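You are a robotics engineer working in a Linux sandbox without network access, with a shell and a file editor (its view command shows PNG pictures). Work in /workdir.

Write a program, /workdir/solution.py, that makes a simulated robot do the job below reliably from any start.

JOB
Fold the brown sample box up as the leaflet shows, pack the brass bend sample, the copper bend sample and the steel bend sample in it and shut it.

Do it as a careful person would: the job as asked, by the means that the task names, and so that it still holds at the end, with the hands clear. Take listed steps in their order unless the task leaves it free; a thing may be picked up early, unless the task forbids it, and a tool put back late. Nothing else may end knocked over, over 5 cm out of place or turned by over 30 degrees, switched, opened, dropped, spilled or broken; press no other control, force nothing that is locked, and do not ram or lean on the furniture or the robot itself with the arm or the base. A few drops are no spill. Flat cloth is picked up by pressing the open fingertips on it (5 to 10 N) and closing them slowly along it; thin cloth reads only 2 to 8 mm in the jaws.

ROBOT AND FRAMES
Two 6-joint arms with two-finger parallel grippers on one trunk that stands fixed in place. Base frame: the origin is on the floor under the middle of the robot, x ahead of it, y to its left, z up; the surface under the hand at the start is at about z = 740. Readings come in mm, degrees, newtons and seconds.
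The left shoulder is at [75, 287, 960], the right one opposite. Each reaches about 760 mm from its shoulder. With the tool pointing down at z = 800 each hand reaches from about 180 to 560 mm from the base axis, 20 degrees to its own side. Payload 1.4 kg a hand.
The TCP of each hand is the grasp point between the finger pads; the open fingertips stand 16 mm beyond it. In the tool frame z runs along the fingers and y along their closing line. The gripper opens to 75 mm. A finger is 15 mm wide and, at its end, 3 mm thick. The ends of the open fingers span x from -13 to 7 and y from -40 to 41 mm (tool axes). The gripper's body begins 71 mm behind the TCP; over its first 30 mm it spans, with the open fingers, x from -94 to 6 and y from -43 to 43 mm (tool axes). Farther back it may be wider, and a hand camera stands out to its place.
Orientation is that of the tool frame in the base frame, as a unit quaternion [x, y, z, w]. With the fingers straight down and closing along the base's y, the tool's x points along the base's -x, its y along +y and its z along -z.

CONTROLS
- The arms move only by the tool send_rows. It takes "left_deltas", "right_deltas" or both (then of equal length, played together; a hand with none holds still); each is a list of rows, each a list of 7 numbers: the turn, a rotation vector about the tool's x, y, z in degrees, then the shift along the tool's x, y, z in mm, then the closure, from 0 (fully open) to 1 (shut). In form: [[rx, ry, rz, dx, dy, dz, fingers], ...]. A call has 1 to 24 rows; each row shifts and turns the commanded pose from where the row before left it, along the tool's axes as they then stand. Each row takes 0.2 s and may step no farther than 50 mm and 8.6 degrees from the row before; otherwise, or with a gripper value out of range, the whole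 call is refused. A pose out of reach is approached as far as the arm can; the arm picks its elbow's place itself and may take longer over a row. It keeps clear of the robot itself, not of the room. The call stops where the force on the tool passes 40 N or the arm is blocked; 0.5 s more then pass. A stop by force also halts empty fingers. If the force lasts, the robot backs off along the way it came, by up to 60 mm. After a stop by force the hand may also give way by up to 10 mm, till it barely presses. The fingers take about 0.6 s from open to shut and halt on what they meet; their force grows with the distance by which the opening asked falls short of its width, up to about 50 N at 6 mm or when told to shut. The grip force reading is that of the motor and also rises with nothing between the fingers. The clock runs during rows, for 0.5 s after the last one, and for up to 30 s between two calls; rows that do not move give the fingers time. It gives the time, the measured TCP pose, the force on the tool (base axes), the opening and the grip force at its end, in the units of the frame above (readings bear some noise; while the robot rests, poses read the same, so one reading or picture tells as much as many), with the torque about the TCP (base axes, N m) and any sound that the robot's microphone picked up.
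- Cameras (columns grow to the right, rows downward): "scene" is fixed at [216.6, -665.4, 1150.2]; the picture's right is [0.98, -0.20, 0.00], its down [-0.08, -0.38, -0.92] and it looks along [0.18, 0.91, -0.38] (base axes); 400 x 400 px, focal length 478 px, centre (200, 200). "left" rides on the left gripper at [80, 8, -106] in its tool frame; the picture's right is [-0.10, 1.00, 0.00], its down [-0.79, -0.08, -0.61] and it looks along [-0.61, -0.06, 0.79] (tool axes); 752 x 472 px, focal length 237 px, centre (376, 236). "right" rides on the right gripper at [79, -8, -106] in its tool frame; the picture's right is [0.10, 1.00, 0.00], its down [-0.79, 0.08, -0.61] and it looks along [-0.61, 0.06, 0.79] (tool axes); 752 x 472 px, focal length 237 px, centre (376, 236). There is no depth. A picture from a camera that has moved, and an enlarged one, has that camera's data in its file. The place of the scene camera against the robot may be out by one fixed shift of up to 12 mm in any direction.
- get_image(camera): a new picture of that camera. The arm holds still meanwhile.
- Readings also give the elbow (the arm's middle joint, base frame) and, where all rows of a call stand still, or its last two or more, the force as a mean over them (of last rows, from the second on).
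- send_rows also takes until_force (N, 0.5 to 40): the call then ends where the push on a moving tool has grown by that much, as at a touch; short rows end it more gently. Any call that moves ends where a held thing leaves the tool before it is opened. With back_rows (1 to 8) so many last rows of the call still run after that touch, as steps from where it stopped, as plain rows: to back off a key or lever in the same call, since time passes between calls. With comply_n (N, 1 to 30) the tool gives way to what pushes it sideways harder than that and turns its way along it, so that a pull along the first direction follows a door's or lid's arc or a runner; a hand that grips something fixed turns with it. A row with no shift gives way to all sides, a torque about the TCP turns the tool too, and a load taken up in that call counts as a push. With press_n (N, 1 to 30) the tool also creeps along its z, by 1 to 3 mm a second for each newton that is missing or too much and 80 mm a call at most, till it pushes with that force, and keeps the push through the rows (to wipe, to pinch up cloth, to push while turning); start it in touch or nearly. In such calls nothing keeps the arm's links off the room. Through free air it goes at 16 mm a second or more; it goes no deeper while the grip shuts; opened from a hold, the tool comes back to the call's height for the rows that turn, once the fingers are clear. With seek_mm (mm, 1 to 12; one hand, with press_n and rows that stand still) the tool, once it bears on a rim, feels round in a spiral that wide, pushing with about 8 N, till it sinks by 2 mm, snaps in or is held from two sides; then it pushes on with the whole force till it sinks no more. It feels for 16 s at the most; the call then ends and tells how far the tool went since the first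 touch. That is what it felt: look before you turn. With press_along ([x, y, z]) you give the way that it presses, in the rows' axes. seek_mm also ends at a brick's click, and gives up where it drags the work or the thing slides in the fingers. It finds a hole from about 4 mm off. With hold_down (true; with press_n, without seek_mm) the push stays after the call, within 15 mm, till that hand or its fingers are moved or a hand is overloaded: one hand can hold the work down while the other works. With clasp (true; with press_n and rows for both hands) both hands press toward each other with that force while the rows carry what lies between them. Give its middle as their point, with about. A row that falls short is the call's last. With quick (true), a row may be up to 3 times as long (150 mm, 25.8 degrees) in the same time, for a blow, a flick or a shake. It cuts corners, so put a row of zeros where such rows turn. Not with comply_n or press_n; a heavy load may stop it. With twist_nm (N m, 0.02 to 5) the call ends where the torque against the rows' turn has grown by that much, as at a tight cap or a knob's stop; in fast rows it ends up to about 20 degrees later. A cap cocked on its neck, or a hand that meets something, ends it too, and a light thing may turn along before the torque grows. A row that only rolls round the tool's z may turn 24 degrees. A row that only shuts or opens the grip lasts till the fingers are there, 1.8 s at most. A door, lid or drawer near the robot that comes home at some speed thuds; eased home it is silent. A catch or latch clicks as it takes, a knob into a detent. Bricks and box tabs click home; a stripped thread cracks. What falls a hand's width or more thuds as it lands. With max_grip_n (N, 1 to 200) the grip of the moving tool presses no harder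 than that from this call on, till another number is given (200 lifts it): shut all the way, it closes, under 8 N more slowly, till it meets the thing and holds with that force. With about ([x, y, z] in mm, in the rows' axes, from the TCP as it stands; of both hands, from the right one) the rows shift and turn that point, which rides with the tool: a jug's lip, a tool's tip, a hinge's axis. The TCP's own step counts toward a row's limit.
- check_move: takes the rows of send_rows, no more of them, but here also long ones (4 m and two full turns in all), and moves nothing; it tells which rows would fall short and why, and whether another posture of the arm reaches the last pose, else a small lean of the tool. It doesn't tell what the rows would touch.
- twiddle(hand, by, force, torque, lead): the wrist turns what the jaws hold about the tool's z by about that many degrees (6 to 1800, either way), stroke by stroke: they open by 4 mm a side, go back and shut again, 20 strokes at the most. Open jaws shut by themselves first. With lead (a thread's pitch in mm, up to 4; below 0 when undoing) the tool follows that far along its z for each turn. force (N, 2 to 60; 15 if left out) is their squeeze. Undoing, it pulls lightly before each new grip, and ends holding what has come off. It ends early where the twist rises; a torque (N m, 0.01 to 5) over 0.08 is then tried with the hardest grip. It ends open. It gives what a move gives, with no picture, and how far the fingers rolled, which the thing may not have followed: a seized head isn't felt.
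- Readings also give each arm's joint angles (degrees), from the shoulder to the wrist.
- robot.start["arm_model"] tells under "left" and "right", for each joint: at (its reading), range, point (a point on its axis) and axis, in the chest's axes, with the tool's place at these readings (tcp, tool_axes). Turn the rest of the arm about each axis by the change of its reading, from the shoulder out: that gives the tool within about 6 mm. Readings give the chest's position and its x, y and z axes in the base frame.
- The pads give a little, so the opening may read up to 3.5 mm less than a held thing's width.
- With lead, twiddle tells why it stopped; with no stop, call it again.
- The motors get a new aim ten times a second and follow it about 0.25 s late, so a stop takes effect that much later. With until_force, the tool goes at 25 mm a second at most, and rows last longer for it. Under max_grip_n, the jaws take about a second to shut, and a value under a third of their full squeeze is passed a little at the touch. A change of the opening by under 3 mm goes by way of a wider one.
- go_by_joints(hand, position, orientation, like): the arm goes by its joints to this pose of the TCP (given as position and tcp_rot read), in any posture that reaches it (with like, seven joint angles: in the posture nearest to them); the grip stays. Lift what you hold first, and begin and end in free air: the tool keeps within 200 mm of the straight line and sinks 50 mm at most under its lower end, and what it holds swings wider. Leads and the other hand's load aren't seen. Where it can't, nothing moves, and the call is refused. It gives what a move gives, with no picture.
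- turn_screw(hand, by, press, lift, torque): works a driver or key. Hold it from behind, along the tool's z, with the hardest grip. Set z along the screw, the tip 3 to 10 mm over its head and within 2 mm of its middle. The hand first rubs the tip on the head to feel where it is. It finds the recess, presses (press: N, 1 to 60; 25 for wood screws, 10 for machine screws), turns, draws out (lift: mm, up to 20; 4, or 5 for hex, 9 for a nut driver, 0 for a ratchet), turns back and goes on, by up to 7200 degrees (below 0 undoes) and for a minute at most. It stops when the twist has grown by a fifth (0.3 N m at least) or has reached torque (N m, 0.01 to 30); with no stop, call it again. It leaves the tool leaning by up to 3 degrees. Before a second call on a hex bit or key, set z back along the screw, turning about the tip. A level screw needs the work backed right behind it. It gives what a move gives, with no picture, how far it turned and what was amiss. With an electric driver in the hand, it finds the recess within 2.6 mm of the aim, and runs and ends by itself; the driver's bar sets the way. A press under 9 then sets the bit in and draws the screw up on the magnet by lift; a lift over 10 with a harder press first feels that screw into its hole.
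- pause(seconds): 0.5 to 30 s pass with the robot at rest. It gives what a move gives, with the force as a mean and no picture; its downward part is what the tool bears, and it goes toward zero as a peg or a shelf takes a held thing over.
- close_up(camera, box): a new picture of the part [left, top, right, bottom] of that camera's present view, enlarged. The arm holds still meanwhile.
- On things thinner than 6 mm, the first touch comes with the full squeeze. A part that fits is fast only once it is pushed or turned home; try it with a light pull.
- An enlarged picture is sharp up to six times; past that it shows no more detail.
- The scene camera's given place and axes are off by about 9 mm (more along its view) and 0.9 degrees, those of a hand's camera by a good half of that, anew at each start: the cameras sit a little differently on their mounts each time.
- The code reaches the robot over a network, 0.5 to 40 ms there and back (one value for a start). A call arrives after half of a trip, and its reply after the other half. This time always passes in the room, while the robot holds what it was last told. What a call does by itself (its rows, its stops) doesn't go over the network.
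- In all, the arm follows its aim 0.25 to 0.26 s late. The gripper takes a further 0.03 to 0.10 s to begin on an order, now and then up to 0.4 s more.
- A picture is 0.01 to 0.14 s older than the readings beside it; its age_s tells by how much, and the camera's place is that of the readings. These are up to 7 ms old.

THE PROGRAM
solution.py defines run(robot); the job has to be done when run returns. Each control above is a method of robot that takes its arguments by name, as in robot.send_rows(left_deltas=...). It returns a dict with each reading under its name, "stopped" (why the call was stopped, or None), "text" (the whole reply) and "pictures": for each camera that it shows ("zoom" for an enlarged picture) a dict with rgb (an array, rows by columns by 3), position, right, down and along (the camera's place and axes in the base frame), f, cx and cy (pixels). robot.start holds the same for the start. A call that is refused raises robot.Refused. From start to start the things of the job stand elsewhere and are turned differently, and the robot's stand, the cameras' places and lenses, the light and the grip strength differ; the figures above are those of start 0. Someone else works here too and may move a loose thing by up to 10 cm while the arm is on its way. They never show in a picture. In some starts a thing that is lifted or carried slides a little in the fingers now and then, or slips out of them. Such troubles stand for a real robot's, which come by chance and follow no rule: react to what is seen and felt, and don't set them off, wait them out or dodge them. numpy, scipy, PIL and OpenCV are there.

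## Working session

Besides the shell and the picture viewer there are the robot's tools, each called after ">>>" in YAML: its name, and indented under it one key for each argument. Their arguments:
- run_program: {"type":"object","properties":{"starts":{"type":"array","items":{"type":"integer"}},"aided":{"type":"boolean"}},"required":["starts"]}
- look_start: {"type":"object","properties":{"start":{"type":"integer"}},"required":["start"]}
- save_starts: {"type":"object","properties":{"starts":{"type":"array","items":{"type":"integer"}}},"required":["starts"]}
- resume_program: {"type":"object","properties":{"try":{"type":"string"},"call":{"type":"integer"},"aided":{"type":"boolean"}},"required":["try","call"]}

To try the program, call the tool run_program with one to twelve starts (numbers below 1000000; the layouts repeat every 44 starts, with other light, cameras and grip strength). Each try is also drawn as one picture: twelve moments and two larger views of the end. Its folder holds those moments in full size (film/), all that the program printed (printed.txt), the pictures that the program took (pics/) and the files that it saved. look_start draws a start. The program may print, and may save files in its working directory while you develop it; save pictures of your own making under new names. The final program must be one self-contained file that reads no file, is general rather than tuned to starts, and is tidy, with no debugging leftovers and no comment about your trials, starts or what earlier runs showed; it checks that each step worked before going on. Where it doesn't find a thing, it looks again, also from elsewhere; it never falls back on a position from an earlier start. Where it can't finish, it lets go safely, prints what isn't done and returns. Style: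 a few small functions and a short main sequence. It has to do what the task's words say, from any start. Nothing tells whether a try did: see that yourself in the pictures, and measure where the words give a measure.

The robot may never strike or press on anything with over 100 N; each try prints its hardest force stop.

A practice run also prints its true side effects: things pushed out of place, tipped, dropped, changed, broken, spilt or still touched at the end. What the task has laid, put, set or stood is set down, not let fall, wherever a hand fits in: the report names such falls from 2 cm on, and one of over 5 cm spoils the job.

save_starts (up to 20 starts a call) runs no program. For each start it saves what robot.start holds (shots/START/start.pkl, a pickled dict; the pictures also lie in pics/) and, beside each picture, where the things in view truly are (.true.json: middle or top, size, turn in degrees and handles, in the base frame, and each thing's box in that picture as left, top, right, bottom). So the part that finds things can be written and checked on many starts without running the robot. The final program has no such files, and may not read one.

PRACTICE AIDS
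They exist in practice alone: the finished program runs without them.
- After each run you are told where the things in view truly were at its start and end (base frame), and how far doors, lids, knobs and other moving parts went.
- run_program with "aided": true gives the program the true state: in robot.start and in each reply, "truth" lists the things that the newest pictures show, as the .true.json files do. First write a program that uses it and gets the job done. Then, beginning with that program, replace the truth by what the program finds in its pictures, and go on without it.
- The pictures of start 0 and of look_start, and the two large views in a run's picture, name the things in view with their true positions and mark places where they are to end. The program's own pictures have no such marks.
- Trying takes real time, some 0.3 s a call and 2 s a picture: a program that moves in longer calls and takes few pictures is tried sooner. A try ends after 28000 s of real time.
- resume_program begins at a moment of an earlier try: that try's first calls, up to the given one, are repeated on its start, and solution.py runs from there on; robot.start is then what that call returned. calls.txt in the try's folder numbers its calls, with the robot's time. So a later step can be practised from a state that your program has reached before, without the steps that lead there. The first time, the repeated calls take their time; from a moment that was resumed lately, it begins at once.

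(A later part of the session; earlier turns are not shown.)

View /tmp/m.png

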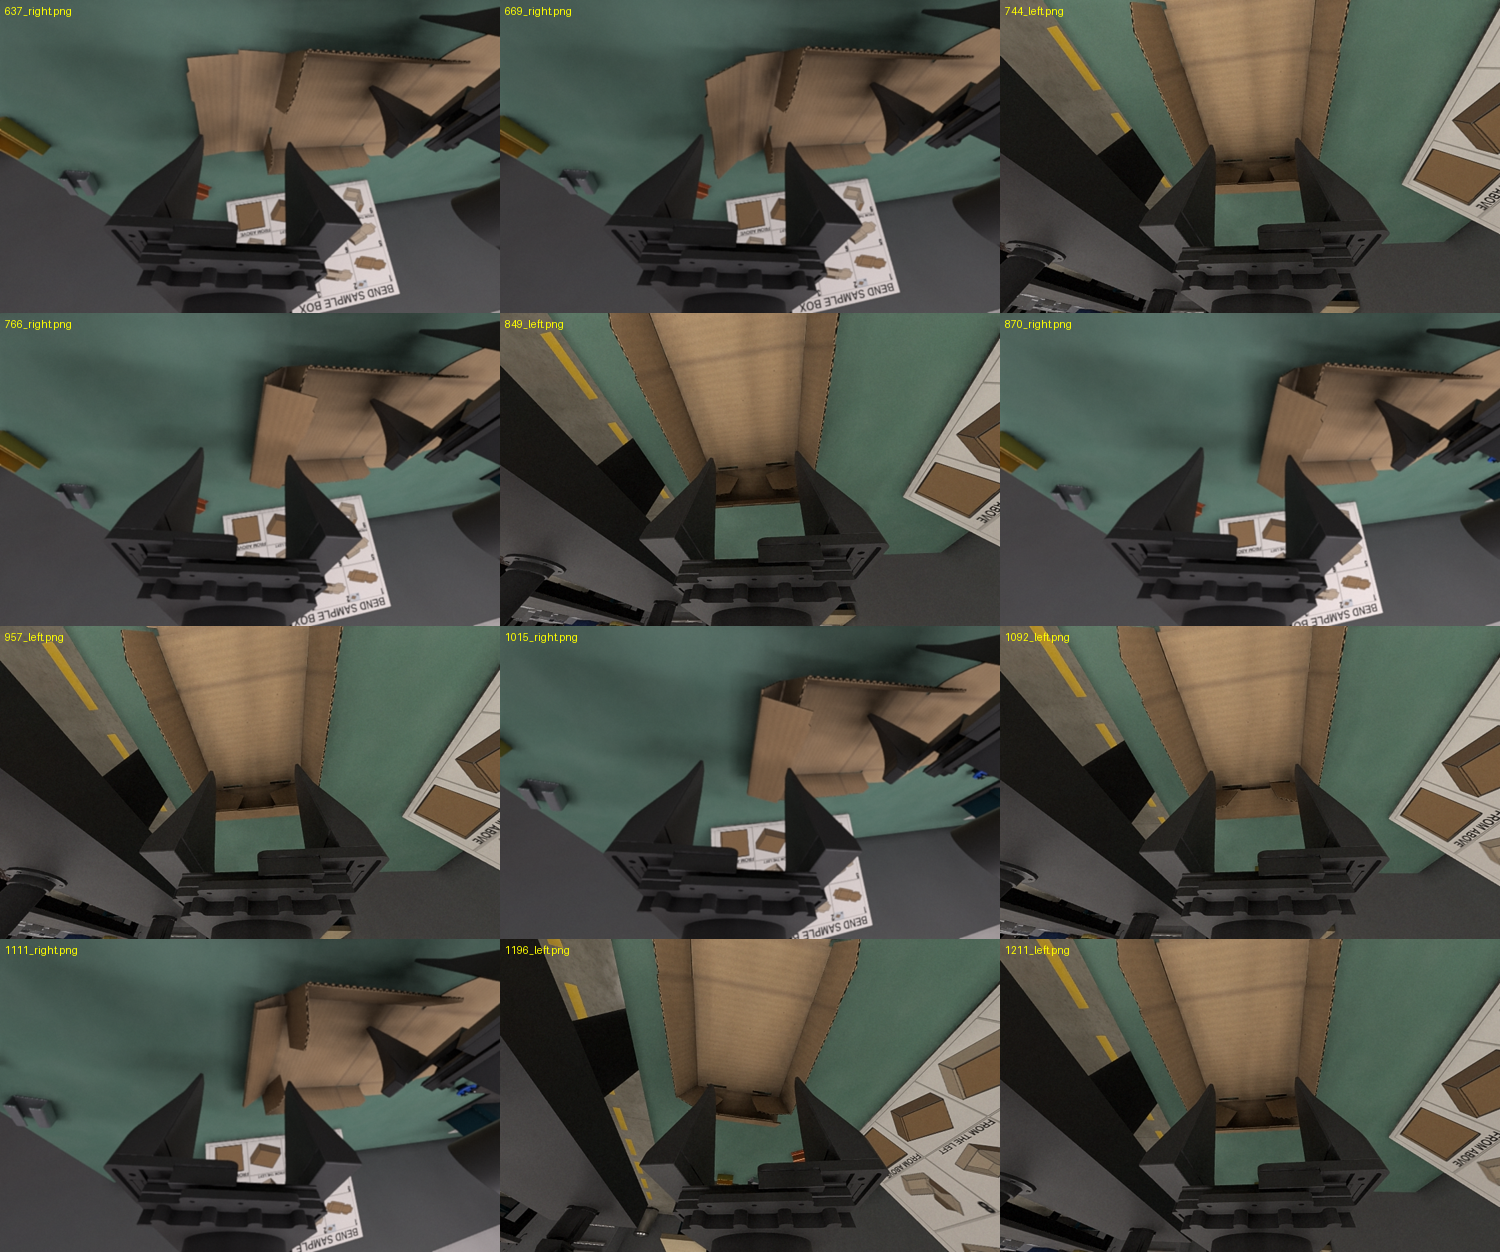

